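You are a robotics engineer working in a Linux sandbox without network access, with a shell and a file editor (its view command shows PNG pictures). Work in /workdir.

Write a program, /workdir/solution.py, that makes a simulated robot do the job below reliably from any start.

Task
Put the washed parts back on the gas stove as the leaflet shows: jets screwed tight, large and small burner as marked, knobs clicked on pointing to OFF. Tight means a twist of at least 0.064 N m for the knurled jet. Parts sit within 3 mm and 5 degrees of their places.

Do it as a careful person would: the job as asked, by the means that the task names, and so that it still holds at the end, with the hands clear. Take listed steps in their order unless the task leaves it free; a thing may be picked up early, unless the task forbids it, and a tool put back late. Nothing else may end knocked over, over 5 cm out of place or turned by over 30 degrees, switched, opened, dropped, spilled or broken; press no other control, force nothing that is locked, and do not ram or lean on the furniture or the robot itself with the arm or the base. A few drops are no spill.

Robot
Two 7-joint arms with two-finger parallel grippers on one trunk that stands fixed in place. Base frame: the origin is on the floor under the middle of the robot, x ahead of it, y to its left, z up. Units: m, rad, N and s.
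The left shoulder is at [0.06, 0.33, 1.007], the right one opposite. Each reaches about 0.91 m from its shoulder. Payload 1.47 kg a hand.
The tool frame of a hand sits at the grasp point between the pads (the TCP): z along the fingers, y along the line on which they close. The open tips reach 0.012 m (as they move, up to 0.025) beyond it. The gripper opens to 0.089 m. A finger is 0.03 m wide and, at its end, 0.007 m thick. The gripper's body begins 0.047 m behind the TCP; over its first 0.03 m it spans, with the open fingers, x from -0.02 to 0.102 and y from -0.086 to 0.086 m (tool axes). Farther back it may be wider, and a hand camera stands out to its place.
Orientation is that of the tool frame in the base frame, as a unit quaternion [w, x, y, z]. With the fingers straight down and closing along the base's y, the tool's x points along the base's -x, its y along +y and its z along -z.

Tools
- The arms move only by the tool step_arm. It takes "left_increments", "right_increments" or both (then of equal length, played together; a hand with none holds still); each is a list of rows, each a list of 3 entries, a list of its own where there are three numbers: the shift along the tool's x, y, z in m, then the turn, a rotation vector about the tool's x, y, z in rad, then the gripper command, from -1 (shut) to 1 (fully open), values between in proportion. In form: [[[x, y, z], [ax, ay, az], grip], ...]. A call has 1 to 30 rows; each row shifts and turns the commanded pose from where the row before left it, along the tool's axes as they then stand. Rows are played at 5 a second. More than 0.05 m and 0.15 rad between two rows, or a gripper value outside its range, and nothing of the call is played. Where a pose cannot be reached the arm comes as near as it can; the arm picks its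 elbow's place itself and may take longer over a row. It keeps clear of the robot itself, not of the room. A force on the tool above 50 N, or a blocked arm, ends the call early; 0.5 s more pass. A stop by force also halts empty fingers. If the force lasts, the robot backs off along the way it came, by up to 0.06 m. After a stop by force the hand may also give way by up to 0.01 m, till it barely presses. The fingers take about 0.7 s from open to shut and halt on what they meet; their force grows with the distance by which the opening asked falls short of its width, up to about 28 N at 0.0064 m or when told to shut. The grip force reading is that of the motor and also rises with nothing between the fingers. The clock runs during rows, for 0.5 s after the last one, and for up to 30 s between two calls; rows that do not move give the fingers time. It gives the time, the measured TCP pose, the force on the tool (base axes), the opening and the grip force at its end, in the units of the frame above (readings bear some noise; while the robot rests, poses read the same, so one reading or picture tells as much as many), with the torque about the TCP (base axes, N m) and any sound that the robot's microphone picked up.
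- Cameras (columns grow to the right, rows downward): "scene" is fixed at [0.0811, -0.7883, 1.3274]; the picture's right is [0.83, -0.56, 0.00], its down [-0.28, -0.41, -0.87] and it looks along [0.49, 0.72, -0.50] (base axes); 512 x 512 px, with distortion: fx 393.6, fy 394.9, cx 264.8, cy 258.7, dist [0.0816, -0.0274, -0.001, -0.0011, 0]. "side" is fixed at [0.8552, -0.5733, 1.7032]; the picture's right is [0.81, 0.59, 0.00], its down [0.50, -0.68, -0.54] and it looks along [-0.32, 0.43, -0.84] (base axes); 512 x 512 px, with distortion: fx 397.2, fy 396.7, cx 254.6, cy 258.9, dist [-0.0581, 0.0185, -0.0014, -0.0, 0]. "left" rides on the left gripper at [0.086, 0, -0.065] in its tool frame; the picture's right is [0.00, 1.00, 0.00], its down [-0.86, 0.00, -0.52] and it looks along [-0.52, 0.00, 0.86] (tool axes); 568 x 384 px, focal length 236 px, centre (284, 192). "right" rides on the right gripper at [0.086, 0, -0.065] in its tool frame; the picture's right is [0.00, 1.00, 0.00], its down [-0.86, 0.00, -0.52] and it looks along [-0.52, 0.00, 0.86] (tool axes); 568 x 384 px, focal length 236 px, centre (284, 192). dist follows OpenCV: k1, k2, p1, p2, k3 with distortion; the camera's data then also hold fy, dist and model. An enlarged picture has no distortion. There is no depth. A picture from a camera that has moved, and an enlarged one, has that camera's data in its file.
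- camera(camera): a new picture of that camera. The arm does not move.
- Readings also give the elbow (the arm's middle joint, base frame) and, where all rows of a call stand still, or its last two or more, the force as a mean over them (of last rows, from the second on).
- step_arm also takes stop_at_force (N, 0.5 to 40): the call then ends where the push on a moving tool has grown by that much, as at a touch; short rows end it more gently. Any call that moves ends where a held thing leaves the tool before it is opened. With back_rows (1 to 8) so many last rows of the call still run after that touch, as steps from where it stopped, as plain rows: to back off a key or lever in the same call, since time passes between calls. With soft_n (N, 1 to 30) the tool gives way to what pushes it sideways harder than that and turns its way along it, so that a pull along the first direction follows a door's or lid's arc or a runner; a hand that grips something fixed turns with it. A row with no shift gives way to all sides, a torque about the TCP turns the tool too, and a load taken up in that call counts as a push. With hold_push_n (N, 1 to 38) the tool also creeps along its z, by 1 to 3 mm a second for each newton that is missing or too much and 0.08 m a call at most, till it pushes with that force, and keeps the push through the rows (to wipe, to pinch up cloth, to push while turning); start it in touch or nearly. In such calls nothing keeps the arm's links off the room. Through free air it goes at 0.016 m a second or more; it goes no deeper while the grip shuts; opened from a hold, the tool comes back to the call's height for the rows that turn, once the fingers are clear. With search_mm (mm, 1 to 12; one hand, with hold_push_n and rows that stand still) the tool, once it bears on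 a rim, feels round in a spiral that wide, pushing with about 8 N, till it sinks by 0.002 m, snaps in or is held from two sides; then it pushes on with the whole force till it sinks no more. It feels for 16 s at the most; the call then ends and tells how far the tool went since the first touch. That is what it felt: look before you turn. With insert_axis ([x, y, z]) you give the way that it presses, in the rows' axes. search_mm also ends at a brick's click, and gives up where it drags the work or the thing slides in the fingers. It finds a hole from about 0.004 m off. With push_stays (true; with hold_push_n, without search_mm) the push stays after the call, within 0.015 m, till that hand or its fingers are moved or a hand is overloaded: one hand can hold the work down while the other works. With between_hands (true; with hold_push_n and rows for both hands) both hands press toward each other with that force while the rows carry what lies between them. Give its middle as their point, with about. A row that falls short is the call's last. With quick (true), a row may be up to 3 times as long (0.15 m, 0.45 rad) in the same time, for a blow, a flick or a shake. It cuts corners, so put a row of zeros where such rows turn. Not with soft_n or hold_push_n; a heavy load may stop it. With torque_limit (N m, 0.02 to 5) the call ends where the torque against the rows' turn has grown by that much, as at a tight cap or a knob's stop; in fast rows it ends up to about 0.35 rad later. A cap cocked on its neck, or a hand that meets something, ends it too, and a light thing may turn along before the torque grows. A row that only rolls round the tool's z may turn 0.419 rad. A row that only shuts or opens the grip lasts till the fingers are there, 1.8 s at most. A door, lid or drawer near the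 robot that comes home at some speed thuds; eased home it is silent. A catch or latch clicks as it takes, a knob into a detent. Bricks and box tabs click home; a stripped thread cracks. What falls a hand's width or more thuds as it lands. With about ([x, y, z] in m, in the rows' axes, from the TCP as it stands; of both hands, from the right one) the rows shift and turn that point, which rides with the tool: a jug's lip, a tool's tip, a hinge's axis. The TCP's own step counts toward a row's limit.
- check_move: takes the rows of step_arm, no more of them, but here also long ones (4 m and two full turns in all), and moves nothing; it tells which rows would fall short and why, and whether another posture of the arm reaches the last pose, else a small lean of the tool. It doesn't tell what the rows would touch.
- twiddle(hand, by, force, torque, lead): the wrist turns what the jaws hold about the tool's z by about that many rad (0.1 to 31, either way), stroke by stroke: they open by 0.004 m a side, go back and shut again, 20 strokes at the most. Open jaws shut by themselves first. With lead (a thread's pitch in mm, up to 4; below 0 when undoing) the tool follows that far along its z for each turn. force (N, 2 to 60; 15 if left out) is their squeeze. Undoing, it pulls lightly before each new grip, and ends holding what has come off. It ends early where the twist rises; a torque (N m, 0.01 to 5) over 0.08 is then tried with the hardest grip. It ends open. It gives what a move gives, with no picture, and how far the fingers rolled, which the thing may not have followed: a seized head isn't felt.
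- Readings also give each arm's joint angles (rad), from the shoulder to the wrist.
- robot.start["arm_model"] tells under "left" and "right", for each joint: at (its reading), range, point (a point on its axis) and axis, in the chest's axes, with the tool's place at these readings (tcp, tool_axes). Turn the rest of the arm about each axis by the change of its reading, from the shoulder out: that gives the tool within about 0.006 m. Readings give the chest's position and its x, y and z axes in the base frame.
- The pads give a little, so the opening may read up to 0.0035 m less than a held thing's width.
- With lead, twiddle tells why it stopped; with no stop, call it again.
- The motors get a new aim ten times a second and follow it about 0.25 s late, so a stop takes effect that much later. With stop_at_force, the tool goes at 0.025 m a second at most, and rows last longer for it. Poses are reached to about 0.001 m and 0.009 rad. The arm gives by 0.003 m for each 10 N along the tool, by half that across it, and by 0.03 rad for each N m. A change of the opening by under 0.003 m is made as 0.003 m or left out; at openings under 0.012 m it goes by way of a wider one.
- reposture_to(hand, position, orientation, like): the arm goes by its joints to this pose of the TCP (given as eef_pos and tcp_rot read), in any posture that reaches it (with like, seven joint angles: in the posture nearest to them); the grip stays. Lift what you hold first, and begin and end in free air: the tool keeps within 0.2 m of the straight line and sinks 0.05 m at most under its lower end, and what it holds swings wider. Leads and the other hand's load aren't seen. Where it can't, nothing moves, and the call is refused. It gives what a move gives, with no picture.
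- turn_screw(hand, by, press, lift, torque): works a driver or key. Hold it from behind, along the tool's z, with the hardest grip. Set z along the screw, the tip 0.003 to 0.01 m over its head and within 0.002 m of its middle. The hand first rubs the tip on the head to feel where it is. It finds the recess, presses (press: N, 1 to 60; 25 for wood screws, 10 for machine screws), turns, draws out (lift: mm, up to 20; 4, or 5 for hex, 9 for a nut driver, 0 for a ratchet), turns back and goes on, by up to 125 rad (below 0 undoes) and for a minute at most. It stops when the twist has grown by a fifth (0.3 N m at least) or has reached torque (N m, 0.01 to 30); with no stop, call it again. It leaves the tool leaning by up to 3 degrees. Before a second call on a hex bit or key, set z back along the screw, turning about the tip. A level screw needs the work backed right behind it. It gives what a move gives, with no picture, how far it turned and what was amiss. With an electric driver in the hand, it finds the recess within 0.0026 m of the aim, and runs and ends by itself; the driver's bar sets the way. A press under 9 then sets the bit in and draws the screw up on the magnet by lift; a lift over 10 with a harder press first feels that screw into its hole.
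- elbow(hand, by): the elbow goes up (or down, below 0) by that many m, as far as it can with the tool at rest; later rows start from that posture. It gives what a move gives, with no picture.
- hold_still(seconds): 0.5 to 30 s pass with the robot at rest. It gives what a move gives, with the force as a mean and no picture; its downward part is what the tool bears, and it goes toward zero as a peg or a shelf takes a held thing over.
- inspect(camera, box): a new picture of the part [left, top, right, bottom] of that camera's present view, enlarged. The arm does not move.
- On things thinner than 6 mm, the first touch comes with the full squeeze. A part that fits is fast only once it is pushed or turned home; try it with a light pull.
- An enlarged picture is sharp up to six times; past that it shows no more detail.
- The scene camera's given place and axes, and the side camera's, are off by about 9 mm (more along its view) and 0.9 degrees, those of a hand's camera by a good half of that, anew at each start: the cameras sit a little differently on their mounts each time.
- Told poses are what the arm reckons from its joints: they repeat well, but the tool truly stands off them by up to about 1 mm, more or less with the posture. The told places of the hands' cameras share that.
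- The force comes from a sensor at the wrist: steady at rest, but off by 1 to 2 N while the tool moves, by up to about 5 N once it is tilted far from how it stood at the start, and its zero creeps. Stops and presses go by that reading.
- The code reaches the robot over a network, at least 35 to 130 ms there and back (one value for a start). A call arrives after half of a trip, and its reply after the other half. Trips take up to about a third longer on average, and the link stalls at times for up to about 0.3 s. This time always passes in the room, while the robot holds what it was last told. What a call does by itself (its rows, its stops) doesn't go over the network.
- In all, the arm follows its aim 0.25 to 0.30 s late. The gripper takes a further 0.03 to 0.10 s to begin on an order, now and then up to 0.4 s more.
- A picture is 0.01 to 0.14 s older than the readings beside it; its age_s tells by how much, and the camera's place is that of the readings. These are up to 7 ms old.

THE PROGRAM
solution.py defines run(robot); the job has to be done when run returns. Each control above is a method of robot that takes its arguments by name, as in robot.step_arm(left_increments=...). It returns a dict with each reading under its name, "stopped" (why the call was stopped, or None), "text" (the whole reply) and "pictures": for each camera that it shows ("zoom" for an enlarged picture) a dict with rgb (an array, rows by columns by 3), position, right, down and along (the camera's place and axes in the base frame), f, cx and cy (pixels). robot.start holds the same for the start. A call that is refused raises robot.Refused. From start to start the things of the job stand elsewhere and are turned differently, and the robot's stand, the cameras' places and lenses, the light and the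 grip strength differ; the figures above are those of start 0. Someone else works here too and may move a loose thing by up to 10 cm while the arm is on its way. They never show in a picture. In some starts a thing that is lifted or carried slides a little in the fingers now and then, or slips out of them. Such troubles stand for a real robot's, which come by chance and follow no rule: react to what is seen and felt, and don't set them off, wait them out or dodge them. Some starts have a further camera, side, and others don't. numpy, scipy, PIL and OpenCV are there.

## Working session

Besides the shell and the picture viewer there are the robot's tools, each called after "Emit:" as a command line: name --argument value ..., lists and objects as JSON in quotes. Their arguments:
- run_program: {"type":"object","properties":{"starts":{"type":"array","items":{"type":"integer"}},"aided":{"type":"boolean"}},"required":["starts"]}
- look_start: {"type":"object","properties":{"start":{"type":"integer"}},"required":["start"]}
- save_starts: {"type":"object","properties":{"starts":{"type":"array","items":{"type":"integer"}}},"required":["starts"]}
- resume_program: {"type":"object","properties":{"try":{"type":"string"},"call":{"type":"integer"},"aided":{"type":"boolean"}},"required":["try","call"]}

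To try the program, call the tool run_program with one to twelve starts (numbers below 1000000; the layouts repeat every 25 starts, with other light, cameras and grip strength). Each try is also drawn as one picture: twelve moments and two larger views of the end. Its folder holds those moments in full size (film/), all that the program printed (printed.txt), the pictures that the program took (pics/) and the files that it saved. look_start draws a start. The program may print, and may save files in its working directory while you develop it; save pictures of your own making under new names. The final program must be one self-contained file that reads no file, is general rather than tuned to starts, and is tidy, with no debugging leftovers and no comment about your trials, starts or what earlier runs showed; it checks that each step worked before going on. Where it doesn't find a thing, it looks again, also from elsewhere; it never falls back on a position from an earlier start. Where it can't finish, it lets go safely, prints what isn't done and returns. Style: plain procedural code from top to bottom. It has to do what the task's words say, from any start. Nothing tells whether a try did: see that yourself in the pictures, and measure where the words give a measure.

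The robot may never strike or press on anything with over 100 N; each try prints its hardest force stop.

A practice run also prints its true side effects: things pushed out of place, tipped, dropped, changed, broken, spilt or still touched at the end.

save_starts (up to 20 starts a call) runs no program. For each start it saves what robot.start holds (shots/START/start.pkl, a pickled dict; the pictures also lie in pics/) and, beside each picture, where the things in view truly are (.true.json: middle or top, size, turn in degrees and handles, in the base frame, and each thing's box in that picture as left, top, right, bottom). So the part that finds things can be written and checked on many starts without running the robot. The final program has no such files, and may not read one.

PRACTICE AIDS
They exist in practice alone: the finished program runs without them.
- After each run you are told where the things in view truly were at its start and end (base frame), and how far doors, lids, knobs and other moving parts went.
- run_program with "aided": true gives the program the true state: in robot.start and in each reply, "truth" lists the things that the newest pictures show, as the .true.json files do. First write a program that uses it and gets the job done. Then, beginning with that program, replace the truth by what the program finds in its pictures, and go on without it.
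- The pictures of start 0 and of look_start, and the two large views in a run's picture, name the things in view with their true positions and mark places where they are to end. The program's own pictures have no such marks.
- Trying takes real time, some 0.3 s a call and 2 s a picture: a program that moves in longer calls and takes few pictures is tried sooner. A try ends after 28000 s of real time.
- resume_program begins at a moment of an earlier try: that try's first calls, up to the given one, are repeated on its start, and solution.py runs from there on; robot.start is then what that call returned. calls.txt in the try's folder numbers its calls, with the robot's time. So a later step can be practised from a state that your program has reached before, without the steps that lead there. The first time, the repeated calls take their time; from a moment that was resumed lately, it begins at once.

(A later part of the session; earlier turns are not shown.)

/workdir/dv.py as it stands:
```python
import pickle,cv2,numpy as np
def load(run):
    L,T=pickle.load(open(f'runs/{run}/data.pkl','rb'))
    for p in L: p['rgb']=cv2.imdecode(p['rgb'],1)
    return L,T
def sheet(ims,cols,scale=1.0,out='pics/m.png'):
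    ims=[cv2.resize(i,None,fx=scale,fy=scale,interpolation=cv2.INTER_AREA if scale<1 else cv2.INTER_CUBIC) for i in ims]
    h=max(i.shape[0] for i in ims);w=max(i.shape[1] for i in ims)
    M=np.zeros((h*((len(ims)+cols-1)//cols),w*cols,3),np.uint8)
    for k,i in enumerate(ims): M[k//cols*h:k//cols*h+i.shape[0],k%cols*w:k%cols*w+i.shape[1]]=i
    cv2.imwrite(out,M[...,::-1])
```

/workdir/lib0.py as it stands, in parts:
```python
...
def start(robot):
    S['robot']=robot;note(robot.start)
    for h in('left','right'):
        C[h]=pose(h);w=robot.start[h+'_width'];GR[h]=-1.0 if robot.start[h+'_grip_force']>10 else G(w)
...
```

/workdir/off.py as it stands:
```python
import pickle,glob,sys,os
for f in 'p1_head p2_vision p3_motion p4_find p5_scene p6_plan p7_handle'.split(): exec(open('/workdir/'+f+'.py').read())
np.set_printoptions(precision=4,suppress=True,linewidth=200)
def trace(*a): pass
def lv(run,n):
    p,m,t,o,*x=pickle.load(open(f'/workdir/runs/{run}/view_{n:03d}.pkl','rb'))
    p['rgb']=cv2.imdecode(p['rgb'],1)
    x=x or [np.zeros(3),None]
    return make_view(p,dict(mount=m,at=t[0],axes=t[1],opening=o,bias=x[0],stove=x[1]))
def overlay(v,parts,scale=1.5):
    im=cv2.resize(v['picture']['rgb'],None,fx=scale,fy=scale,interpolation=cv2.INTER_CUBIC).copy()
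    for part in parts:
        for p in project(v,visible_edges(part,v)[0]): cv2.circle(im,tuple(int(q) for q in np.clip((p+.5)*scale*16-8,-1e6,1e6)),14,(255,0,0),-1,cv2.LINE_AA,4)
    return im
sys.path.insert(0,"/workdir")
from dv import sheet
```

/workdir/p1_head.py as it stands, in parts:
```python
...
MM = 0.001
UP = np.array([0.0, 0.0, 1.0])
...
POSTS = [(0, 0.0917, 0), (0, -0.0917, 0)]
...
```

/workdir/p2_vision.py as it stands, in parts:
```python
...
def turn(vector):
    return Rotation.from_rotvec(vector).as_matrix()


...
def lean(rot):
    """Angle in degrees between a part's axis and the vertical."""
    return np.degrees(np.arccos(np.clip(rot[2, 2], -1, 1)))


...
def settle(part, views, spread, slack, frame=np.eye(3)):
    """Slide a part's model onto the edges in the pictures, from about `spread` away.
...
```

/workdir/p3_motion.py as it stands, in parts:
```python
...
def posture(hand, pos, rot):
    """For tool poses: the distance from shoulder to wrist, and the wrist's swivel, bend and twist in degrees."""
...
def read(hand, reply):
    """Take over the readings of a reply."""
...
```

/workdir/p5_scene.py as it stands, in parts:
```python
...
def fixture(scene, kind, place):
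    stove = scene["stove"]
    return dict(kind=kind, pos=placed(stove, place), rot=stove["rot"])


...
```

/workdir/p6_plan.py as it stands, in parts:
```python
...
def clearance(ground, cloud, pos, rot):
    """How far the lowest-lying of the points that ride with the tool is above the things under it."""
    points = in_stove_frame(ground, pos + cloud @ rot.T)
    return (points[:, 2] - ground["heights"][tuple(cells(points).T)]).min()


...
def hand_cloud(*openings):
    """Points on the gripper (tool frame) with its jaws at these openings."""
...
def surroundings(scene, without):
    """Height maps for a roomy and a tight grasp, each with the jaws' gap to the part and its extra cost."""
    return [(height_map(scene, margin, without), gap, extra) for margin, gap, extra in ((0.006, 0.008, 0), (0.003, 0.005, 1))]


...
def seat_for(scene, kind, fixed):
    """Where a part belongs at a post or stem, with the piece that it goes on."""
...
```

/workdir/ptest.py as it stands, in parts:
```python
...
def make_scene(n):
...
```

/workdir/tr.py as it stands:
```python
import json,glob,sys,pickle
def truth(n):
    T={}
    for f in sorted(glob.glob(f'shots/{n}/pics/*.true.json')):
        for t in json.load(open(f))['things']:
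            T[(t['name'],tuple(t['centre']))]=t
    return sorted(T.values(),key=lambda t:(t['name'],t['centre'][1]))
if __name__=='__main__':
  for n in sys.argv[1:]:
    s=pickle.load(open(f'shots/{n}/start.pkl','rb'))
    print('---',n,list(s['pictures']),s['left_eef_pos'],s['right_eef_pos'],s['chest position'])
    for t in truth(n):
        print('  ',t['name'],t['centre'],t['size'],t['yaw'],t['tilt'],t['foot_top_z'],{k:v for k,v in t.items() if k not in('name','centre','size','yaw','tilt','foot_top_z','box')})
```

```bash
cd /workdir && tail -32 runs/020_start11/log.txt | sed -E 's/\[ +/[/g; s/ +/ /g; s/ F \[.*\] w / w /' | cut -c1-330; echo; tail -26 runs/020_start6/log.txt | sed -E 's/\[ +/[/g; s/ +/ /g; s/ F \[.*\] w / w /' | cut -c1-220
```

```text
 224.4 r n4 at [0.4496 0.0916 0.8317] h164 t-4 err [0.5 -0.1 0.5] w 88.8 q [57 28 -9 104 1 47 -116] e0.02 est 0.495 [-5 47 112] 
# r !near jet[[0.4693 0.0856 0.7584] l90.2 y10 s0.48] ov118 TRUE err [-1.1 -1. 0.4] tilt 90 yaw 74.0
# locate jet[[0.4699 0.0855 0.7577] l90.3 y1 s0.43] jet[[0.4699 0.0855 0.7576] l90.0 y74 s0.43]
# r !hover jet[[0.4699 0.0855 0.7576] l90.0 y74 s0.43] ov118 TRUE err [-0.6 -1. -0.4] tilt 90 yaw 74.0
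 227.8 r n8 at [0.4495 0.0916 0.8317] h164 t-4 err [0.3 0.1 0.5] w 30.8 q [57 28 -9 104 1 47 -116] e0.02 est 0.495 [-5 47 113] 
 231.7 r n16 at [0.4494 0.0915 0.7849] h164 t-4 err [0.4 0.2 0.4] w 30.8 q [56 32 -8 105 1 41 -116] e0.02 est 0.490 [-5 41 112] {'stop_at_force': 4} 
 233.7 r n7 at [0.4492 0.0911 0.7786] h164 t-4 err [0.2 -0.2 0.1] w 30.8 q [56 33 -8 105 1 40 -116] e0.02 est 0.490 [-6 40 112] {'stop_at_force': 4} 
 234.9 r n2 at [0.4494 0.0913 0.7788] h164 t-4 err [0.4 -0. 0.3] w 14.8 q [56 33 -8 105 1 40 -116] e0.02 est 0.490 [-6 40 112] 
 238.0 r n12 at [0.4486 0.0916 0.8366] h164 t-4 err [-0.4 0.3 0.2] w 14.8 q [55 27 -8 104 0 48 -116] e0.01 est 0.495 [-5 48 113] {'stop_at_force': 8} 
 239.4 r n4 at [0.4487 0.0917 0.8364] h164 t-4 err [-0.3 0.4 0. ] w 14.8 q [55 27 -8 104 0 47 -116] e0.01 est 0.495 [-5 48 113] 
# r locate jet[[0.4678 0.085 0.8164] l90.7 y-8 s0.51] jet[[0.4672 0.0851 0.8168] l90.5 y-4 s0.50]
# r !hold jet[[0.4672 0.0851 0.8168] l90.5 y-4 s0.50] moved [1.5539 -1.2887 -1.6329] [0.0269 -0.427 0.3849] ov119 TRUE err [-2.2 -0.5 1.8] tilt 90 yaw 74.0
 246.6 r n30 at [0.4979 0.0881 0.8631] h23 t57 err [-0.1 0.9 1.4] w 14.8 q [107 48 -62 110 174 2 -123] e0.16 est 0.371 [-131 26 -135] 
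 249.2 r n15 at [0.5131 0.0857 0.8621] h-24 t77 err [-8.5 0.5 0.4] w 14.8 q [77 93 -56 28 159 -74 -75] e0.01 est 0.497 [-83 79 -137] right hand out of reach, approached as far as the arm can: row 9 (row 9: the arm is stretched; short by 0.002 m and 0.087 rad)
 251.8 r n10 at [0.5146 0.0854 0.9998] h-24 t77 err [1.5 -0.3 -0.2] w 14.8 q [80 74 -51 39 150 -73 -84] e0.03 est 0.492 [-80 81 -124] 
 256.3 r n19 at [0.4214 -0.4505 1.0601] h-0 t0 err [1.4 -0.5 0.1] w 14.8 q [105 -44 -80 93 136 -95 -156] e-0.14 est 0.428 [0 78 18] 
 257.6 r n0 at [0.4209 -0.4502 1.0609] h-0 t0 err [0.9 -0.2 0.9] w 14.8 q [107 -25 -103 90 156 -85 -175] e-0.08 est 0.427 [0 78 18] ELBOW right hand out of reach, approached as far as the arm can: row 1
# r STOPPED it found no way there; nothing moved
 264.4 r n30 at [0.4213 -0.45 0.9699] h-0 t0 err [1.3 0. -0.5] w 14.8 q [103 -36 -94 105 142 -76 -162] e-0.12 est 0.370 [0 63 18] {'stop_at_force': 4} 
 271.0 r n30 at [0.4217 -0.4505 0.88 ] h0 t0 err [1.7 -0.5 -0.7] w 14.8 q [106 -40 -102 114 135 -65 -156] e-0.13 est 0.328 [0 47 18] {'stop_at_force': 4} 
 277.7 r n30 at [0.4216 -0.4504 0.7905] h-0 t0 err [1.6 -0.4 -0.6] w 14.8 q [113 -45 -113 119 126 -55 -149] e-0.13 est 0.307 [0 30 18] {'stop_at_force': 4} 
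 278.9 r n17 at [0.4216 -0.4493 0.7888] h-0 t-0 err [1.6 0.7 48.5] w 14.8 q [114 -45 -114 119 127 -54 -149] e-0.13 est 0.306 [0 29 18] {'stop_at_force': 4} stopped in row 3 (right hand): the force on the tool changed by as much as was asked; the 
 280.1 r n2 at [0.4207 -0.4503 0.789 ] h-0 t-0 err [0.7 -0.3 0.2] w 24.4 q [114 -45 -113 119 127 -54 -149] e-0.13 est 0.306 [0 29 19] 
 282.1 r n7 at [0.4213 -0.4502 0.8043] h-0 t-0 err [1.3 -0.2 0.5] w 24.4 q [112 -44 -111 118 128 -56 -150] e-0.13 est 0.308 [0 32 18] 
 285.4 r n13 at [0.4212 -0.4503 1.0003] h-0 t-0 err [1.2 -0.3 0.3] w 24.4 q [102 -36 -92 101 144 -80 -163] e-0.12 est 0.388 [0 68 18] 
 287.0 r n5 at [0.4214 -0.4507 1.0602] h-0 t-0 err [1.4 -0.7 0.2] w 24.4 q [104 -34 -90 91 146 -89 -165] e-0.11 est 0.428 [0 78 18] 
 288.1 r n0 at [0.4214 -0.4507 1.0603] h-0 t0 err [0.7 -0.3 0.2] w 24.4 q [107 -26 -101 90 155 -85 -174] e-0.08 est 0.428 [0 78 18] ELBOW right hand out of reach, approached as far as the arm can: row 1
 294.0 r n0 at [0.4198 -0.4503 1.0602] h0 t-0 err [0. 0. 0.] w 24.4 q [20 -23 -31 121 -12 80 -7] e-0.07 est 0.427 [0 78 18] REPOSTURE 
 297.7 r n15 at [0.4205 -0.4484 0.8039] h-0 t-0 err [0.5 1.6 0.1] w 24.4 q [21 1 -39 147 1 32 -19] e0.00 est 0.307 [0 32 18] 
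 300.3 r n7 at [0.4206 -0.4484 0.804 ] h-0 t-0 err [0.3 0.8 0.1] w 88.4 q [21 1 -39 147 1 32 -19] e0.00 est 0.307 [1 32 18] 
 303.6 r n13 at [0.4207 -0.4496 1.0002] h-0 t-0 err [0.4 -0.4 0.2] w 88.4 q [20 -22 -33 130 -13 70 -7] e-0.07 est 0.388 [0 68 18] 
 305.2 r n5 at [0.4199 -0.4508 1.0602] h0 t0 err [-0.1 -0.8 0.2] w 88.4 q [20 -23 -31 121 -12 80 -8] e-0.07 est 0.426 [0 78 19] 

# l !hover small cap[[0.4982 0.365 0.7504] l0.0 y0 s0.48] ov272 TRUE err [0.2 -0. 0.2] tilt 0 yaw -152.0
 1312.1 l n0 at [0.4984 0.3652 0.78 ] h75 t24 err [0.1 -0.2 0.3] w 88.9 q [-135 -17 138 139 -28 26 104] e-0.05 est 0.342 [47 33 115] ELBOW left hand out of reach, approached as far as the arm can: row 1
 1314.3 l n8 at [0.4985 0.3652 0.7991] h75 t24 err [0.2 -0.2 0.1] w 60.8 q [-133 -14 136 139 -29 30 104] e-0.04 est 0.342 [43 35 112] 
 1315.9 l n5 at [0.4987 0.3649 0.7858] h75 t24 err [0.6 -0.7 0.2] w 60.8 q [-134 -17 136 139 -27 27 104] e-0.04 est 0.342 [46 34 114] {'stop_at_force': 4} 
 1317.8 l n7 at [0.4981 0.3656 0.7799] h75 t24 err [-0. -0. 0.3] w 60.8 q [-136 -17 139 139 -28 26 105] e-0.04 est 0.341 [47 33 115] {'stop_at_force': 4} 
 1319.5 l n2 at [0.498 0.3656 0.7799] h75 t24 err [-0.1 -0. 0.3] w 44.6 q [-136 -17 138 139 -28 26 105] e-0.04 est 0.341 [47 33 115] 
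 1322.5 l n12 at [0.4986 0.3659 0.8386] h75 t24 err [0.5 0.3 1. ] w 44.6 q [-131 -6 134 138 -32 37 104] e-0.02 est 0.345 [38 40 107] {'stop_at_force': 8} 
 1323.8 l n4 at [0.4985 0.3659 0.8383] h75 t24 err [0.4 0.3 0.7] w 44.6 q [-131 -6 134 138 -32 37 104] e-0.02 est 0.346 [38 40 107] 
# l locate small cap[[0.4973 0.3655 0.8065] l0.7 y75 s0.53] small cap[[0.4973 0.3656 0.8066] l0.3 y75 s0.53]
# l !hold small cap[[0.4973 0.3656 0.8066] l0.3 y75 s0.53] moved [-0.7553 -1.1616 1.9888] [-0.0684 -0.0815 -0.0304] ov273 TRUE err [-0.7 0.7 -2.5] tilt 0 yaw -152.0
 1327.1 l n12 at [0.4985 0.366 1.0004] h75 t24 err [0.4 0.4 0.4] w 44.6 q [-130 14 140 125 -35 68 100] e0.04 est 0.403 [26 64 92] 
 1330.7 l n15 at [0.4204 0.4507 1.0605] h-0 t0 err [0.4 0.7 0.5] w 44.6 q [-121 44 126 118 -34 91 14] e0.19 est 0.428 [0 78 -19] 
 1332.1 l n0 at [0.4203 0.4508 1.0597] h-0 t-0 err [0.3 0.8 -0.3] w 44.6 q [-160 23 148 120 -12 80 -8] e0.07 est 0.428 [0 78 -19] ELBOW left hand out of reach, approached as far as the arm can: row 1
# l STOPPED it found no way there; nothing moved
 1338.7 l n30 at [0.4208 0.4506 0.9703] h-0 t0 err [0.8 0.6 -0.1] w 44.6 q [-148 25 135 133 -19 67 -3] e0.09 est 0.370 [0 63 -19] {'stop_at_force': 4} 
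 1345.3 l n30 at [0.4209 0.4502 0.8801] h-0 t-0 err [0.9 0.2 -0.7] w 44.6 q [-145 16 128 142 -17 49 -6] e0.07 est 0.328 [0 47 -19] {'stop_at_force': 4} 
 1351.9 l n30 at [0.4203 0.4505 0.7908] h-0 t0 err [0.3 0.5 -0.4] w 44.6 q [-141 -5 123 147 9 30 -25] e-0.02 est 0.306 [0 30 -19] {'stop_at_force': 4} 
 1353.9 l n17 at [0.4198 0.4498 0.7732] h-0 t-0 err [-0.2 -0.2 32.8] w 44.6 q [-143 -10 127 147 18 28 -32] e-0.04 est 0.304 [-1 27 -19] {'stop_at_force': 4} stopped in row 8 (left hand): the force on the tool changed by 
 1355.1 l n2 at [0.4204 0.4501 0.7732] h-0 t-0 err [0.4 0.1 0. ] w 54.7 q [-143 -10 127 147 18 28 -32] e-0.05 est 0.305 [0 26 -19] 
 1357.1 l n7 at [0.4206 0.4499 0.7878] h-0 t-0 err [0.6 -0.1 -0.4] w 54.7 q [-139 -6 122 147 11 30 -27] e-0.03 est 0.306 [0 29 -19] 
 1359.0 l n7 at [0.4206 0.4499 0.7877] h-0 t-0 err [0.6 -0.1 -0.5] w 54.7 q [-139 -6 122 147 11 30 -27] e-0.03 est 0.306 [0 29 -19] 
 1361.2 l n7 at [0.4206 0.4499 0.7877] h-0 t-0 err [0.6 -0.1 -0.5] w 88.9 q [-139 -6 122 147 11 30 -27] e-0.03 est 0.306 [0 29 -19] 
 1364.6 l n14 at [0.4208 0.4506 1.0009] h-0 t-0 err [0.8 0.6 0.9] w 88.9 q [-146 27 135 129 -19 72 -1] e0.10 est 0.389 [0 69 -19] 
 1366.2 l n5 at [0.4202 0.4507 1.0607] h-0 t-0 err [0.2 0.7 0.7] w 88.9 q [-146 28 138 120 -18 82 -2] e0.10 est 0.428 [0 78 -19] 
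 1367.1 l n0 at [0.4202 0.451 1.0607] h-0 t0 err [0.2 1. 0.7] w 88.9 q [-153 25 143 120 -15 81 -5] e0.08 est 0.428 [0 78 -19] ELBOW left hand out of reach, approached as far as the arm can: row 1
 1371.4 l n0 at [0.4202 0.45 1.0591] h-0 t-0 err [0. 0. 0.] w 88.9 q [21 -24 -32 121 -13 80 -7] e0.07 est 0.426 [0 78 -18] REPOSTURE 
```

```bash
cd /workdir && python - <<'E'
import pickle,numpy as np
s=pickle.load(open('shots/0/start.pkl','rb'))
for h in ('left','right'):
    m=s['arm_model'][h]
    print(h);
    for k in m: print(' ',k,np.round(m[k],3).tolist())
E
grep -c REPOSTURE runs/020_*/log.txt; grep -c ELBOW runs/020_*/log.txt; grep -c "row.*out of reach\|out of reach" runs/020_*/log.txt
```

```text
left
  at [0.569, -0.576, -0.283, 2.185, -0.153, 1.515, -2.802]
  range [[-3.054, 3.054], [-2.025, 2.059], [-3.054, 3.054], [-0.052, 3.159], [-3.054, 3.054], [-1.658, 3.107], [-3.054, 3.054]]
  point [[0.06, 0.33, 0.0], [0.06, 0.33, 0.0], [-0.074, 0.416, 0.246], [-0.031, 0.406, 0.273], [0.299, 0.302, 0.331], [0.299, 0.302, 0.331], [0.371, 0.276, 0.234]]
  axis [[0.0, 0.0, -1.0], [0.539, 0.842, 0.0], [0.459, -0.294, -0.838], [0.321, 0.935, -0.152], [-0.942, 0.332, 0.055], [0.332, 0.943, 0.0], [-0.001, 0.0, 1.0]]
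runs/020_start0/log.txt:4
runs/020_start1/log.txt:6
runs/020_start11/log.txt:2
runs/020_start2/log.txt:3
runs/020_start3/log.txt:3
runs/020_start4/log.txt:5
runs/020_start6/log.txt:5
runs/020_start8/log.txt:6
runs/020_start0/log.txt:2
runs/020_start1/log.txt:7
runs/020_start11/log.txt:3
runs/020_start2/log.txt:9
runs/020_start3/log.txt:5
runs/020_start4/log.txt:8
runs/020_start6/log.txt:8
runs/020_start8/log.txt:8
runs/020_start0/log.txt:2
runs/020_start1/log.txt:7
runs/020_start11/log.txt:4
runs/020_start2/log.txt:9
runs/020_start3/log.txt:5
runs/020_start4/log.txt:8
runs/020_start6/log.txt:7
runs/020_start8/log.txt:8Traceback (most recent call last):
  File "<stdin>", line 6, in <module>
    return _wrapfunc(a, 'round', decimals=decimals, out=out)
    return _wrapit(obj, method, *args, **kwds)
    result = getattr(arr, method)(*args, **kwds)
numpy._core._exceptions._UFuncOutputCastingError: Cannot cast ufunc 'multiply' output from dtype('float64') to dtype('bool') with casting rule 'same_kind'
```

```bash
cd /workdir && cat > ql.sh <<'E'
#!/bin/bash
# ql.sh run t0 t1 : compact motion lines between times
awk -v a=$2 -v b=$3 '{ if ($1 ~ /^[0-9]/) t=$1; if (t>=a && t<=b) print }' runs/$1/log.txt | grep -v locate | sed -E 's/\[ +/[/g; s/ +/ /g; s/ err \[[^]]*\] F \[[^]]*\] T \[[^]]*\]//; s/stop_at_force/saf/; s/\(left hand\)|\(right hand\)//; s/the force on the tool changed by as much as.*//' | cut -c1-${4:-150}
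E
chmod +x ql.sh; ./ql.sh 020_start6 1285 1312; echo; python - <<'E'
import re,glob
import numpy as np
# episodes of flipped shoulder / wrist, and whether holding
for f in sorted(glob.glob('/workdir/runs/020_*/log.txt')):
    st={}
    out=[]
    for l in open(f):
        m=re.match(r'\s*([\d.]+) ([lr]) n\d+ at \[(.*?)\] h(\S+) t(\S+) .* w ([\d.]+) q \[(.*?)\]',l)
        if not m: continue
        q=np.array(m[7].split(),int);h=m[2]
        s=(abs(q[2])>100,q[5]<0)
        if s!=st.get(h,(False,False)): out.append('%s%s%s@%s(%s)'%(h,'S' if s[0] else '','W' if s[1] else '',m[1],'R' if 'REPOS' in l else ','.join('%.2f'%float(x) for x in m[3].split())))
        st[h]=s
    print(f.split('/')[-2],' '.join(out))
E
```

```text
 1285.8 l n0 at [0.3629 0.2907 1.0172] h-0 t31 w 88.9 q [-6 -65 14 165 15 48 -3] e-0.09 est 0.214 [9 47 10] ELBOW left hand out of reach, approached a
 1290.4 l n20 at [0.637 0.0378 0.9045] h-27 t10 w 88.9 q [3 34 31 89 -21 53 12] e0.06 est 0.544 [0 51 0] 
 1292.7 l n8 at [0.6044 0.053 0.9436] h-27 t10 w 88.9 q [-1 24 34 96 -17 54 10] e0.05 est 0.520 [0 53 0] 
# l !placed large cap[[0.6564 0.0273 0.8459] l0.0 y1 s0.48] [-0.3648 0.3469 -0.7409] 0.4781 True ov270 TRUE err [0.4 0.3 -0.2] tilt 0 yaw -29.0
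# l plan cost 0.6 gap 8 pick h-60 t18 end h-44 t24 -> small cap[[0.6593 -0.1573 0.8467] l0.0 y1 s-1.00] 2.3757 2
 1297.6 l n20 at [0.4666 0.4272 0.8425] h-60 t18 w 88.9 q [-41 1 20 139 28 41 -101] e-0.00 est 0.339 [-29 41 -100] 
 1298.8 l n3 at [0.4668 0.4271 0.8317] h-60 t18 w 88.9 q [-40 3 20 140 28 39 -102] e0.00 est 0.338 [-30 40 -102] {'saf': 6} 
 1300.2 l n4 at [0.4668 0.4272 0.8319] h-59 t18 w 88.9 q [-40 3 20 140 28 39 -102] e-0.00 est 0.337 [-30 39 -101] 
# l !look small cap[[0.4982 0.365 0.7496] l0.7 y0 s0.83] ov271 TRUE err [0.2 -0.1 -0.5] tilt 0 yaw -152.0
# l plan cost 0.7 gap 8 pick h75 t24 end h-44 t24 -> small cap[[0.6593 -0.1573 0.8467] l0.0 y1 s-1.00] 2.5226 2
 1305.8 l n23 at [0.4984 0.365 0.8441] h75 t24 w 88.9 q [-94 -23 98 139 -1 33 81] e-0.11 est 0.347 [37 41 106] 
 1309.0 l n13 at [0.4983 0.3654 0.78 ] h75 t24 w 88.9 q [-111 -30 117 140 7 23 79] e-0.12 est 0.341 [47 33 115] {'saf': 6} 
 1310.3 l n4 at [0.4982 0.3654 0.7801] h75 t24 w 88.9 q [-111 -30 117 140 7 23 79] e-0.12 est 0.341 [47 33 115] 
# l !near small cap[[0.4974 0.3654 0.7489] l1.2 y0 s0.51] ov272 TRUE err [-0.6 0.5 -1.3] tilt 0 yaw -152.0
# l !hover small cap[[0.4982 0.365 0.7504] l0.0 y0 s0.48] ov272 TRUE err [0.2 -0. 0.2] tilt 0 yaw -152.0

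020_start0 lS@95.2(0.56,0.11,1.02) l@106.8(R) lS@1032.7(0.44,0.49,0.84) l@1042.2(0.46,0.42,0.84)
020_start1 lS@76.6(0.46,0.29,1.02) l@107.7(R) lS@1198.1(0.42,0.45,1.06) l@1201.3(R) lS@1575.3(0.51,0.17,0.97) l@1582.5(0.51,-0.03,0.97) lS@1594.7(0.42,0.45,1.06) l@1599.6(R) rS@1619.0(0.64,-0.31,0.97) r@1629.7(0.51,-0.55,0.97)
020_start11 rS@32.5(0.52,-0.06,0.88) r@46.3(R) lS@96.2(0.64,0.07,1.02) l@100.3(0.51,0.07,1.02) rW@249.2(0.51,0.09,0.86) rSW@257.6(0.42,-0.45,1.06) rW@264.4(0.42,-0.45,0.97) rSW@271.0(0.42,-0.45,0.88) rW@285.4(0.42,-0.45,1.00) rSW@288.1(0.42,-0.45,1.06) r@294.0(R)
020_start2 lS@88.5(0.74,0.25,1.02) l@100.3(0.46,0.01,1.02) rS@1591.2(0.64,-0.35,0.97) r@1601.0(0.51,-0.59,0.97) rS@1849.4(0.64,-0.35,0.97) r@1859.5(0.51,-0.59,0.97)
020_start3 lS@88.9(0.74,0.25,1.02) l@97.8(0.61,0.01,1.02) rS@1153.9(0.46,-0.47,1.02) r@1157.2(0.61,-0.47,1.02) rS@1168.8(0.61,-0.23,1.02) r@1183.1(R) lS@1275.3(0.61,0.01,1.02) l@1295.9(R) rS@1336.5(0.42,-0.45,1.06) r@1343.4(R)
020_start4 lS@1172.9(0.56,0.30,1.02) l@1184.8(R) lS@1620.8(0.46,0.18,0.97) l@1628.8(0.46,-0.02,0.97) lS@1641.2(0.42,0.45,1.06) l@1645.8(R) rS@1668.0(0.72,-0.30,0.97) r@1673.3(0.59,-0.54,0.97)
020_start6 rS@31.3(0.53,-0.08,0.88) r@44.8(R) lS@712.4(0.54,0.17,0.97) l@720.6(R) lS@1309.0(0.50,0.37,0.78) l@1371.4(R)
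020_start8 lS@76.2(0.46,0.30,1.02) l@108.6(R) rS@1565.2(0.64,-0.30,0.97) r@1575.7(0.51,-0.54,0.97) rS@1937.6(0.64,-0.30,0.97) r@1948.2(0.51,-0.54,0.97)
```

```bash
cd /workdir && cat > st.py <<'E'
import re,glob,sys,collections
import numpy as np
run,tag=sys.argv[1],sys.argv[2]
D=collections.defaultdict(list)
for f in sorted(glob.glob(f'/workdir/runs/{run}_*/log.txt')):
    for l in open(f):
        m=re.match(r'# (\S) '+tag+r' ([a-z ]+)\[\[(.*?)\] l(\S+) y(\S+) s(\S+)\](.*)',l)
        if m:
            e=re.search(r'TRUE err \[(.*?)\]',l)
            D[m[2].split()[-1]].append((f.split('start')[-1].split('/')[0],float(m[6]),float(m[4]),np.array(e[1].split(),float) if e else np.zeros(3),m[7],l))
for k,v in D.items():
    s=np.array([x[1] for x in v]);ok=[x for x in v if np.abs(x[3]).max()<8]
    E=np.array([x[3] for x in ok])
    print('%-8s n%d score %s  err mean %s sd %s max %s'%(k,len(v),np.round(np.percentile([x[1] for x in ok],[0,10,50]),2),np.round(E.mean(0),1),np.round(E.std(0),1),np.round(np.abs(E).max(0),1)),'bad:',[(x[0],x[1]) for x in v if np.abs(x[3]).max()>=8])
if len(sys.argv)>3:
    for k,v in D.items():
        for x in v:
            if re.search(sys.argv[3],x[5]): print(x[0],re.sub(r'\[ +','[',re.sub(' +',' ',x[5].strip()))[:170])
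E
for t in '!look' '!near' '!hover' '!hold' '!mate' '!down'; do echo $t; python st.py 020 $t; done; python st.py 020 '!placed' False
```

```text
!look
jet      n18 score [0.44 0.5  0.55]  err mean [0.5 0.9 0.7] sd [0.9 1.  1.2] max [1.9 2.7 2.8] bad: []
dish     n17 score [0.67 0.69 0.8 ]  err mean [0.2 0.5 0.3] sd [0.6 0.6 0.7] max [1.4 1.5 1.5] bad: []
base     n16 score [0.65 0.66 0.78]  err mean [ 0.3  0.6 -0.1] sd [0.6 0.7 0.6] max [1.5 1.8 1.3] bad: []
ring     n15 score [0.43 0.51 0.61]  err mean [0.1 0.6 0.1] sd [0.7 0.6 0.7] max [1.6 2.1 1.4] bad: []
cap      n20 score [0.57 0.58 0.78]  err mean [ 0.3  0.3 -1.3] sd [0.5 0.7 0.6] max [1.2 1.3 2.3] bad: []
support  n11 score [0.43 0.59 0.65]  err mean [ 0.3  1.2 -0.8] sd [0.6 0.7 0.7] max [1.5 2.6 1.7] bad: []
knob     n11 score [0.55 0.56 0.61]  err mean [ 0.1  0.9 -1. ] sd [0.5 0.3 0.6] max [1.2 1.3 1.9] bad: []
!near
jet      n18 score [0.44 0.46 0.5 ]  err mean [0.7 0.7 0.7] sd [1.1 0.8 0.6] max [1.9 2.1 2.2] bad: [('11', 0.13)]
dish     n17 score [0.51 0.52 0.6 ]  err mean [0.3 0.5 0.2] sd [0.6 0.6 0.7] max [1.7 1.5 1.6] bad: []
base     n16 score [0.45 0.5  0.55]  err mean [ 0.4  0.6 -0.3] sd [0.6 0.6 0.6] max [1.3 1.6 1.2] bad: []
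ring     n15 score [0.6  0.63 0.67]  err mean [ 0.1  0.5 -0.2] sd [0.6 0.6 0.7] max [1.2 1.8 1.4] bad: []
cap      n20 score [0.31 0.33 0.54]  err mean [ 0.3  0.4 -1.1] sd [0.7 0.6 0.5] max [1.1 1.3 2.2] bad: []
support  n11 score [0.55 0.55 0.62]  err mean [ 0.2  0.9 -1.4] sd [0.5 0.5 0.5] max [1.2 2.  2.1] bad: [('2', 0.03)]
knob     n11 score [0.53 0.57 0.61]  err mean [ 0.   0.8 -0.8] sd [0.5 0.2 0.6] max [1.2 1.2 1.6] bad: []
!hover
jet      n17 score [0.37 0.39 0.44]  err mean [ 0.2  0.5 -0.3] sd [0.6 0.6 0.6] max [1.7 1.5 1.2] bad: []
dish     n17 score [0.45 0.56 0.64]  err mean [0.2 0.6 0.5] sd [0.6 0.6 0.5] max [1.4 1.5 1.5] bad: []
base     n16 score [0.46 0.48 0.57]  err mean [ 0.3  0.6 -0.1] sd [0.6 0.6 0.5] max [1.4 1.7 0.9] bad: []
ring     n15 score [0.5  0.51 0.6 ]  err mean [0.2 0.6 0.4] sd [0.6 0.6 0.5] max [1.6 2.1 1.3] bad: []
cap      n16 score [0.48 0.5  0.55]  err mean [ 0.3  0.6 -0.4] sd [0.6 0.5 0.5] max [1.4 1.3 1. ] bad: []
support  n10 score [0.55 0.55 0.6 ]  err mean [ 0.1  1.1 -1. ] sd [0.5 0.6 0.5] max [1.4 2.3 1.6] bad: []
knob     n11 score [0.41 0.44 0.53]  err mean [-0.   0.9 -0.6] sd [0.4 0.2 0.5] max [0.8 1.2 1.3] bad: []
!hold
jet      n32 score [0.42 0.44 0.5 ]  err mean [ 0.3  0.6 -0.4] sd [0.8 0.7 0.9] max [2.2 1.9 1.9] bad: []
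dish     n33 score [0.44 0.49 0.53]  err mean [ 0.4  0.5 -0. ] sd [0.5 0.8 0.8] max [1.5 1.7 1.7] bad: []
base     n33 score [0.39 0.47 0.53]  err mean [ 0.3  0.3 -0.2] sd [0.6 0.6 0.8] max [1.6 1.3 1.6] bad: []
ring     n29 score [0.56 0.58 0.66]  err mean [ 0.3  0.4 -0.6] sd [0.6 0.6 0.6] max [1.5 1.7 1.9] bad: []
cap      n31 score [0.44 0.49 0.54]  err mean [ 0.1  0.6 -1.4] sd [0.6 0.5 0.8] max [1.3 1.6 2.8] bad: []
support  n21 score [0.49 0.51 0.54]  err mean [ 0.2  0.7 -1.5] sd [0.5 0.5 0.4] max [1.  1.6 2.6] bad: []
knob     n23 score [0.46 0.53 0.61]  err mean [-0.1  0.5 -0.9] sd [0.7 0.4 0.7] max [1.4 1.5 1.9] bad: []
!mate
post     n43 score [0.34 0.38 0.46]  err mean [0. 0. 0.] sd [0. 0. 0.] max [0. 0. 0.] bad: []
base     n14 score [0.43 0.52 0.58]  err mean [ 0.3  0.6 -0.3] sd [0.6 0.6 0.9] max [1.5 1.4 1.7] bad: []
ring     n12 score [0.34 0.4  0.64]  err mean [ 0.3  0.5 -0.1] sd [0.6 0.5 0.6] max [1.2 1.1 1.4] bad: []
dish     n10 score [0.35 0.35 0.4 ]  err mean [0.1 0.8 0.1] sd [0.5 0.6 0.6] max [1.2 1.5 1.1] bad: []
stem     n10 score [0.74 0.74 0.78]  err mean [0. 0. 0.] sd [0. 0. 0.] max [0. 0. 0.] bad: []
!down
jet      n16 score [-1. -1. -1.]  err mean [ 0.2  0.8 -0.2] sd [0.6 0.6 0.9] max [1.6 1.8 2. ] bad: []
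dish     n16 score [-1. -1. -1.]  err mean [ 0.5  0.3 -0.7] sd [0.8 0.9 1.3] max [2.  1.5 4. ] bad: []
base     n16 score [-1. -1. -1.]  err mean [ 0.4  0.4 -0.2] sd [0.5 0.6 0.6] max [1.4 1.3 1.4] bad: []
ring     n14 score [-1. -1. -1.]  err mean [-0.   0.4 -0.7] sd [0.7 0.6 0.8] max [1.7 1.3 1.7] bad: []
cap      n15 score [-1. -1. -1.]  err mean [ 0.3  0.3 -1.1] sd [0.5 0.4 0.7] max [1.5 0.9 2.2] bad: []
support  n10 score [-1. -1. -1.]  err mean [ 0.3  0.7 -1.6] sd [0.5 0.5 0.5] max [1.1 1.6 2.6] bad: []
knob     n12 score [-1. -1. -1.]  err mean [-0.3  0.7 -0.9] sd [0.5 0.4 0.5] max [1.2 1.5 1.8] bad: []
jet      n15 score [0.38 0.4  0.44]  err mean [ 0.1  0.9 -0.2] sd [0.5 0.6 0.7] max [1.3 1.8 1.5] bad: []
dish     n21 score [0.46 0.46 0.55]  err mean [0.3 0.5 0.5] sd [0.5 0.6 0.7] max [1.1 1.5 1.4] bad: []
base     n15 score [0.44 0.46 0.53]  err mean [ 0.3  0.6 -0.2] sd [0.5 0.5 0.9] max [1.3 1.4 1.7] bad: []
ring     n14 score [0.41 0.46 0.52]  err mean [ 0.1  0.5 -0.1] sd [0.7 0.6 0.7] max [1.4 1.2 1.4] bad: []
cap      n35 score [0.37 0.4  0.45]  err mean [ 0.2  0.6 -1.4] sd [0.3 0.4 0.7] max [1.  1.4 2.5] bad: []
support  n20 score [0.5  0.52 0.54]  err mean [ 0.2  0.6 -1.8] sd [0.4 0.5 0.5] max [1.2 1.3 2.7] bad: []
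knob     n20 score [0.5  0.55 0.62]  err mean [ 0.   0.7 -0.8] sd [0.5 0.4 0.6] max [0.9 1.8 1.8] bad: []
4 # r !placed jet[[0.6996 -0.1497 0.8195] l5.7 y0 s0.41] [0.3296 1.4809 0.747 ] 0.4119 False ov94 TRUE err [0.4 1.4 0.3] tilt 0 yaw -128.0
1 # l !placed large cap[[0.7499 0.0266 0.8441] l3.6 y0 s0.47] [0.2641 0.6947 -1.3673] 0.4655 False ov277 TRUE err [0.3 0.4 -2.1] tilt 0 yaw 63.0
```

```bash
cd /workdir && ./ql.sh 020_start0 535 600 170 | grep -E "^#|saf" | head -20; cat > /tmp/a.py <<'E'
exec(open('/workdir/off.py').read())
import tr
exec(open('/workdir/ptest.py').read().split("import os")[0].split("def trace")[1].split("LAST=a\n")[1])
scene=make_scene(0)
v=lv('020_start0',96)
g=dict(kind='dish',pos=np.array([0.4867,0.29,0.7978]),rot=turn(v['tool'][1][:,0]*np.radians(9.94)))
g=settle(g,[v],0.5*MM,[1*MM]*3+[0.02]*3);print(g['pos'],lean(g['rot']),g['score'])
at,ax=v['tool']
hand=scene['hands'][0];hand['holds']=dict(kind='dish',pos=(g['pos']-at)@ax,rot=ax.T@g['rot'])
print(hand['holds'])
fixed=fixture(scene,'post',POSTS[0]);seat=seat_for(scene,'dish',fixed)
part=hand['holds'];grasp=(0.0,-part['pos']@part['rot'],part['rot'].T);print(grasp)
around=surroundings(scene,[fixed])
for k in range(24):
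    R=turn(UP*k*np.pi/12);pos=seat['pos']+R@grasp[1];rot=R@grasp[2]
    print(k,np.round(posture(hand,pos+UP*0.046,rot),3),[round(1e3*clearance(gr,hand_cloud(0.005,0.005+2*gap),pos,rot),1) for gr,gap,e in around])
E
python /tmp/a.py
```

```text
# l !look dish[[0.4846 0.2867 0.7497] l0.8 y-0 s0.80] ov94 TRUE err [-0.3 0.7 0.2] tilt 0 yaw -108.0
# l plan cost 0.0 gap 8 pick h-15 t-0 end h0 t0 -> dish[[0.6989 0.0825 0.8082] l0.0 y0 s-1.00] 1.4005 2
 545.3 l n12 at [0.5018 0.3505 0.7801] h-15 t-0 w 88.8 q [27 16 -29 134 14 33 -28] e-0.04 est 0.367 [0 32 -17] {'saf': 6} 
# l !near dish[[0.4851 0.2868 0.7495] l0.4 y-0 s0.63] ov95 TRUE err [0.1 0.8 0. ] tilt 0 yaw -108.0
# l !hover dish[[0.4848 0.2868 0.7496] l0.0 y0 s0.65] ov95 TRUE err [-0.2 0.8 0.1] tilt 0 yaw -108.0
 552.5 l n5 at [0.5013 0.3507 0.7851] h-15 t0 w 21.3 q [27 15 -29 134 13 33 -27] e-0.04 est 0.366 [0 32 -17] {'saf': 4} 
 554.5 l n7 at [0.5016 0.351 0.7787] h-15 t0 w 21.3 q [27 16 -28 134 14 32 -28] e-0.04 est 0.366 [0 31 -18] {'saf': 4} 
 558.8 l n12 at [0.5017 0.3507 0.8373] h-15 t0 w 4.5 q [29 7 -31 133 5 41 -21] e-0.02 est 0.374 [0 41 -17] {'saf': 8} 
# l !hold dish[[0.4867 0.29 0.7978] l10.2 y-15 s0.58] moved [1.0594 -2.2582 9.36 ] [9.9372 -0.7023 0.0535] ov96 TRUE err [0.5 0.9 0.2] tilt 10 yaw -108.0
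# l TROUBLE the dish cannot be brought to its place as it is held
 568.1 l n10 at [0.5018 0.3502 0.7847] h-15 t0 w 4.8 q [26 15 -28 134 13 33 -27] e-0.04 est 0.367 [0 32 -18] {'saf': 4} 
 570.1 l n7 at [0.5018 0.3499 0.7788] h-15 t0 w 5.1 q [25 16 -27 134 14 32 -28] e-0.04 est 0.366 [-1 31 -18] {'saf': 4} 
# l seen support[[0.4865 0.2852 0.7487] l1.5 y67 s0.37]
# l seen dish[[0.4858 0.2864 0.7505] l0.6 y-0 s0.91]
# l seen large base[[0.6169 0.4134 0.7426] l6.2 y0 s0.07]
# l seen small base[[0.6079 0.4247 0.7645] l28.0 y-2 s0.05]
# l seen large ring[[0.6226 0.4168 0.7497] l0.1 y-0 s0.64]
# l seen small cap[[0.4597 0.4209 0.7491] l4.4 y0 s0.80]
# l seen knob[[0.3985 0.2923 0.7492] l26.1 y87 s0.21]
# l seen knob[[0.4211 0.3199 0.7476] l13.5 y-119 s0.12]
[0.4867 0.29   0.7978] 10.19776997567467 0.572598086207112
{'kind': 'dish', 'pos': array([0.0014, 0.0626, 0.0391]), 'rot': array([[ 0.9651, -0.2617,  0.0113],
       [-0.2597, -0.9501,  0.1726],
       [-0.0344, -0.1695, -0.9849]])}
(0.0, array([0.0163, 0.0665, 0.0277]), array([[ 0.9651, -0.2597, -0.0344],
       [-0.2617, -0.9501, -0.1695],
       [ 0.0113,  0.1726, -0.9849]]))
0 [  0.614 -10.527  71.209  -6.276] [np.float64(-0.1), np.float64(0.4)]
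1 [  0.585 -10.761  62.784   7.92 ] [np.float64(-0.1), np.float64(0.4)]
2 [  0.558 -10.156  55.932  23.449] [np.float64(-0.1), np.float64(0.4)]
3 [ 0.536 -8.447 50.482 40.503] [np.float64(-0.1), np.float64(0.4)]
4 [ 0.52  -5.508 46.64  59.101] [np.float64(-0.1), np.float64(0.4)]
5 [ 0.511 -1.566 44.723 78.88 ] [np.float64(-0.1), np.float64(0.4)]
6 [ 0.512  2.706 44.947 99.05 ] [np.float64(-0.1), np.float64(0.4)]
7 [  0.521   6.455  47.278 118.653] [np.float64(-0.1), np.float64(0.4)]
8 [  0.538   9.097  51.455 136.977] [np.float64(-0.1), np.float64(0.4)]
9 [  0.561  10.5    57.158 153.746] [np.float64(-0.1), np.float64(0.4)]
10 [  0.588  10.844  64.213 169.034] [np.float64(-0.1), np.float64(0.4)]
11 [   0.617   10.405   72.882 -176.954] [np.float64(-0.1), np.float64(0.4)]
12 [   0.646    9.453   86.517 -164.36 ] [np.float64(-0.1), np.float64(0.4)]
13 [   0.673    8.378   93.324 -151.11 ] [np.float64(-0.1), np.float64(0.4)]
14 [   0.696    6.877   94.985 -137.54 ] [np.float64(-0.1), np.float64(0.4)]
15 [   0.714    5.037   96.249 -124.241] [np.float64(-0.1), np.float64(0.4)]
16 [   0.727    2.961   97.079 -111.12 ] [np.float64(-0.1), np.float64(0.4)]
17 [  0.733   0.751  97.455 -98.101] [np.float64(-0.1), np.float64(0.4)]
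18 [  0.733  -1.49   97.369 -85.114] [np.float64(-0.1), np.float64(0.4)]
19 [  0.726  -3.663  96.823 -72.093] [np.float64(-0.1), np.float64(0.4)]
20 [  0.712  -5.666  95.832 -58.967] [np.float64(-0.1), np.float64(0.4)]
21 [  0.693  -7.4    94.426 -45.656] [np.float64(-0.1), np.float64(0.4)]
22 [  0.67   -8.763  92.645 -32.063] [np.float64(-0.1), np.float64(0.4)]
23 [  0.643  -9.722  83.431 -19.139] [np.float64(-0.1), np.float64(0.4)]
```

```bash
cd /workdir && grep -E "^# . (twist|strokes)" runs/020_start3/log.txt | sed -E 's/\[ +/[/g; s/ +/ /g' | head -15; grep -E "^# . (twist|strokes)" runs/020_start1/log.txt | sed -E 's/\[ +/[/g; s/ +/ /g' | tail -12; grep -E "^# . (twist|strokes)" runs/020_start0/log.txt | sed -E 's/\[ +/[/g; s/ +/ /g' | head -12;  grep -A12 -m1 strokes runs/020_start3/log.txt | sed -E 's/\[ +/[/g; s/ +/ /g' | cut -c1-250 | tail -8; grep -B8 -A3 -m1 "pressed" runs/020_start0/log.txt | sed -E 's/\[ +/[/g; s/ +/ /g; s/ T \[.*\] e/ e/' | cut -c1-200
```

```text
# l strokes 45 1.277 [-0.0025 0. 0.0334] 30.0 0.3424 -0.0003
# l twist False 11 [1.8 -1.4 1.7] [-0.08 -0.04 0.03]
# l twist True 11 [0.3 -0.2 0.4] [-0.04 -0.08 0.07]
# l twist True 11 [-0.6 0. 0. ] [-0.07 -0.09 0.09]
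# l twist True 11 [0.2 0.1 0.1] [-0.08 -0.02 0.06]
# l twist True 11 [-1. -1.2 0.7] [-0.07 -0.13 0.09]
# l twist True 11 [-0.6 0.1 0.2] [-0.03 -0.07 0.06]
# l twist True 11 [-0.1 0.1 0.1] [-0.1 -0.02 0.06]
# l twist True 11 [-0.7 0.3 0. ] [-0.07 -0.08 0.08]
# l twist True 11 [0.2 0.8 0.1] [0.02 -0.08 0.08]
# l twist True 11 [-0.5 -1.1 0.8] [-0.01 -0.08 0.08]
# l twist True 11 [-0.4 -0.5 0.3] [0.01 -0.07 0.08]
# l twist True 9 [0. 1. 0.] [0. -0.09 0. ]
# l twist True 1 [0.7 -0.7 -0.2] [0.23 0.08 -0.01]
# l twist True 1 [0.5 0.7 -0.3] [0.16 0.02 -0.05]
# r strokes 60 0.9728 [0.0013 0. 0.0322] 10.0 0.3061 -0.0002
# r twist True 2 [-0.1 0.8 0.5] [-0.08 0.06 -0.02]
# r twist True 3 [-0.7 0.1 -0.5] [0.02 0.04 0.01]
# r twist True 14 [0. 0.1 0.3] [-0.02 0.11 -0.01]
# r twist True 11 [0.2 -1.1 0.2] [-0.01 0.03 0. ]
# r twist True 0 [-1.5 0.1 -0.4] [-0.01 0.06 0.01]
# r twist False 15 [-3. -2.9 0.5] [0.02 0.03 0.05]
# r twist True 15 [0.6 -0.4 0.5] [-0.01 0.09 -0.02]
# r twist False 15 [-1.4 -1.5 0.4] [-0.01 0.09 0.04]
# r twist True 14 [0.6 -0.7 0. ] [-0.04 0.05 -0.06]
# r twist True 1 [-0.9 0.5 -0.8] [0. 0.07 -0.09]
# r twist True 0 [-0.4 0.9 -0.2] [0.02 0. 0.02]
# l strokes 60 0.7717 [0. 0. 0.0317] 0.0 0.226 -0.0
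# l twist False 15 [3.4 -1.4 0. ] [-0.01 -0.01 0.02]
# l twist False 15 [0.2 -0.5 0. ] [0.02 0.04 0. ]
# l twist False 15 [3.3 -1.9 -0.1] [-0.01 -0.02 0.01]
# l twist False 15 [1.7 1.7 0.1] [0.02 -0.03 0.03]
# l twist False 15 [2.5 1.6 0. ] [0.01 -0.01 0.01]
# l twist False 15 [1.6 1.5 2.5] [0.02 0.03 0. ]
# l twist False 15 [-2.9 1. 0.3] [0.01 0. 0. ]
# l twist False 15 [0.2 0.1 0.3] [0.05 0.04 0. ]
# l twist True 13 [-0.6 0.3 0.3] [0.04 0.01 -0.03]
# l twist True 1 [-0.2 0.3 0.2] [0.01 0. -0.01]
# l twist True 0 [0.7 0.6 0.2] [-0.04 -0.03 -0.08]
 199.3 l n2 at [0.7468 -0.0195 0.8533] h18 t30 err [0.1 -0.3 0.1] F [0.7 -1.6 -0.2] T [0.12 0. 0.06] w 14.8 q [35 57 -5 58 -25 49 65] e0.00 est 0.618 [30 50 66] 
 202.2 l n11 at [0.7484 -0.0162 0.8534] h-72 t30 err [0.3 -0.2 0.9] F [1.8 -1.4 1.7] T [-0.08 -0.04 0.03] w 14.8 q [-1 64 44 59 -19 47 -46] e0.06 est 0.617 [-31 49 -67] {'torque_limit': 0.075} 
# l twist False 11 [1.8 -1.4 1.7] [-0.08 -0.04 0.03]
 203.4 l n2 at [0.7483 -0.0151 0.8527] h-72 t30 err [0.2 0.9 0.2] F [-0.5 0.4 0.1] T [-0.07 -0.07 0.07] w 26.9 q [-2 64 44 60 -19 46 -46] e0.06 est 0.616 [-31 49 -67] 
 206.8 l n14 at [0.7469 -0.0195 0.8534] h18 t30 err [-0. -0.1 0.6] F [0.4 -0.6 0. ] T [0.1 0.05 0.05] w 26.9 q [35 56 -6 59 -25 47 65] e0.00 est 0.616 [31 49 67] 
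 208.0 l n2 at [0.7469 -0.0194 0.8537] h19 t30 err [0. 0.1 0.3] F [0.4 -0.4 0.4] T [0.1 0.04 0.06] w 14.8 q [35 56 -6 59 -25 48 65] e0.00 est 0.617 [31 49 67] 
 211.2 l n11 at [0.7487 -0.0163 0.8537] h-71 t30 err [0.6 -0.3 1.2] F [0.3 -0.2 0.4] T [-0.04 -0.08 0.07] w 14.8 q [-1 64 43 59 -19 47 -46] e0.06 est 0.617 [-31 49 -66] {'torque_limit': 0.075} stopped in row 11 (left hand): the torque grew by the amo
# l twist True 11 [0.3 -0.2 0.4] [-0.04 -0.08 0.07]
 1237.8 r n4 at [0.5753 0.0366 0.8649] h-0 t-0 err [0.7 0.9 3.6] F [-3.1 -2.4 4.9] e0.03 est 0.566 [0 61 -36] 
 1239.2 r n4 at [0.5752 0.0365 0.8649] h-0 t-0 err [1.2 1.2 5.6] F [-2.9 -2. 7.3] e0.03 est 0.566 [0 61 -36] 
 1240.5 r n4 at [0.5752 0.0365 0.8648] h-0 t-0 err [1.6 1.5 7.5] F [-4. -2.8 10.1] e0.03 est 0.566 [0 61 -36] 
 1241.9 r n4 at [0.575 0.0364 0.8648] h-0 t0 err [2.1 1.9 9.5] F [-4. -2.5 12.6] e0.03 est 0.565 [0 61 -35] 
 1243.3 r n4 at [0.5748 0.0363 0.8648] h-0 t0 err [2.6 2.2 11.5] F [-2.5 -2. 14.3] e0.03 est 0.564 [0 60 -36] 
 1244.7 r n4 at [0.5748 0.0363 0.8647] h-0 t0 err [3. 2.5 13.4] F [-3.6 -2.5 17. ] e0.03 est 0.563 [0 60 -36] 
 1246.1 r n4 at [0.5745 0.0364 0.8643] h-0 t0 err [3.4 3.1 15. ] F [-3.2 -2.1 19. ] e0.03 est 0.562 [0 60 -36] 
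 1248.7 r n10 at [0.5748 0.0363 0.8676] h-0 t-0 err [0.7 0.6 -0.6] F [-0.8 -0.6 -1.1] e0.03 est 0.566 [0 62 -36] 
# r pressed [-2.7 -1.7 20.1] [-0.771 0.2002 10.6432] 0.0
# r !down knob[[0.5721 0.0366 0.8251] l0.3 y-0 s-1.00] [-0.471 0.1002 13.9432] False TRUE err [-0.9 0.6 -0.3] tilt 1 yaw -90.0
 1250.9 r n8 at [0.575 0.0358 0.8886] h-0 t-0 err [0.9 0.1 -0.6] F [-0.6 -0.5 -1.2] e0.02 est 0.571 [0 64 -36] 
 1253.1 r n8 at [0.5757 0.0368 0.8779] h-0 t-0 err [0.7 0.5 -0.8] F [-0.3 -0.5 -0.9] e0.02 est 0.569 [0 63 -36] 
```

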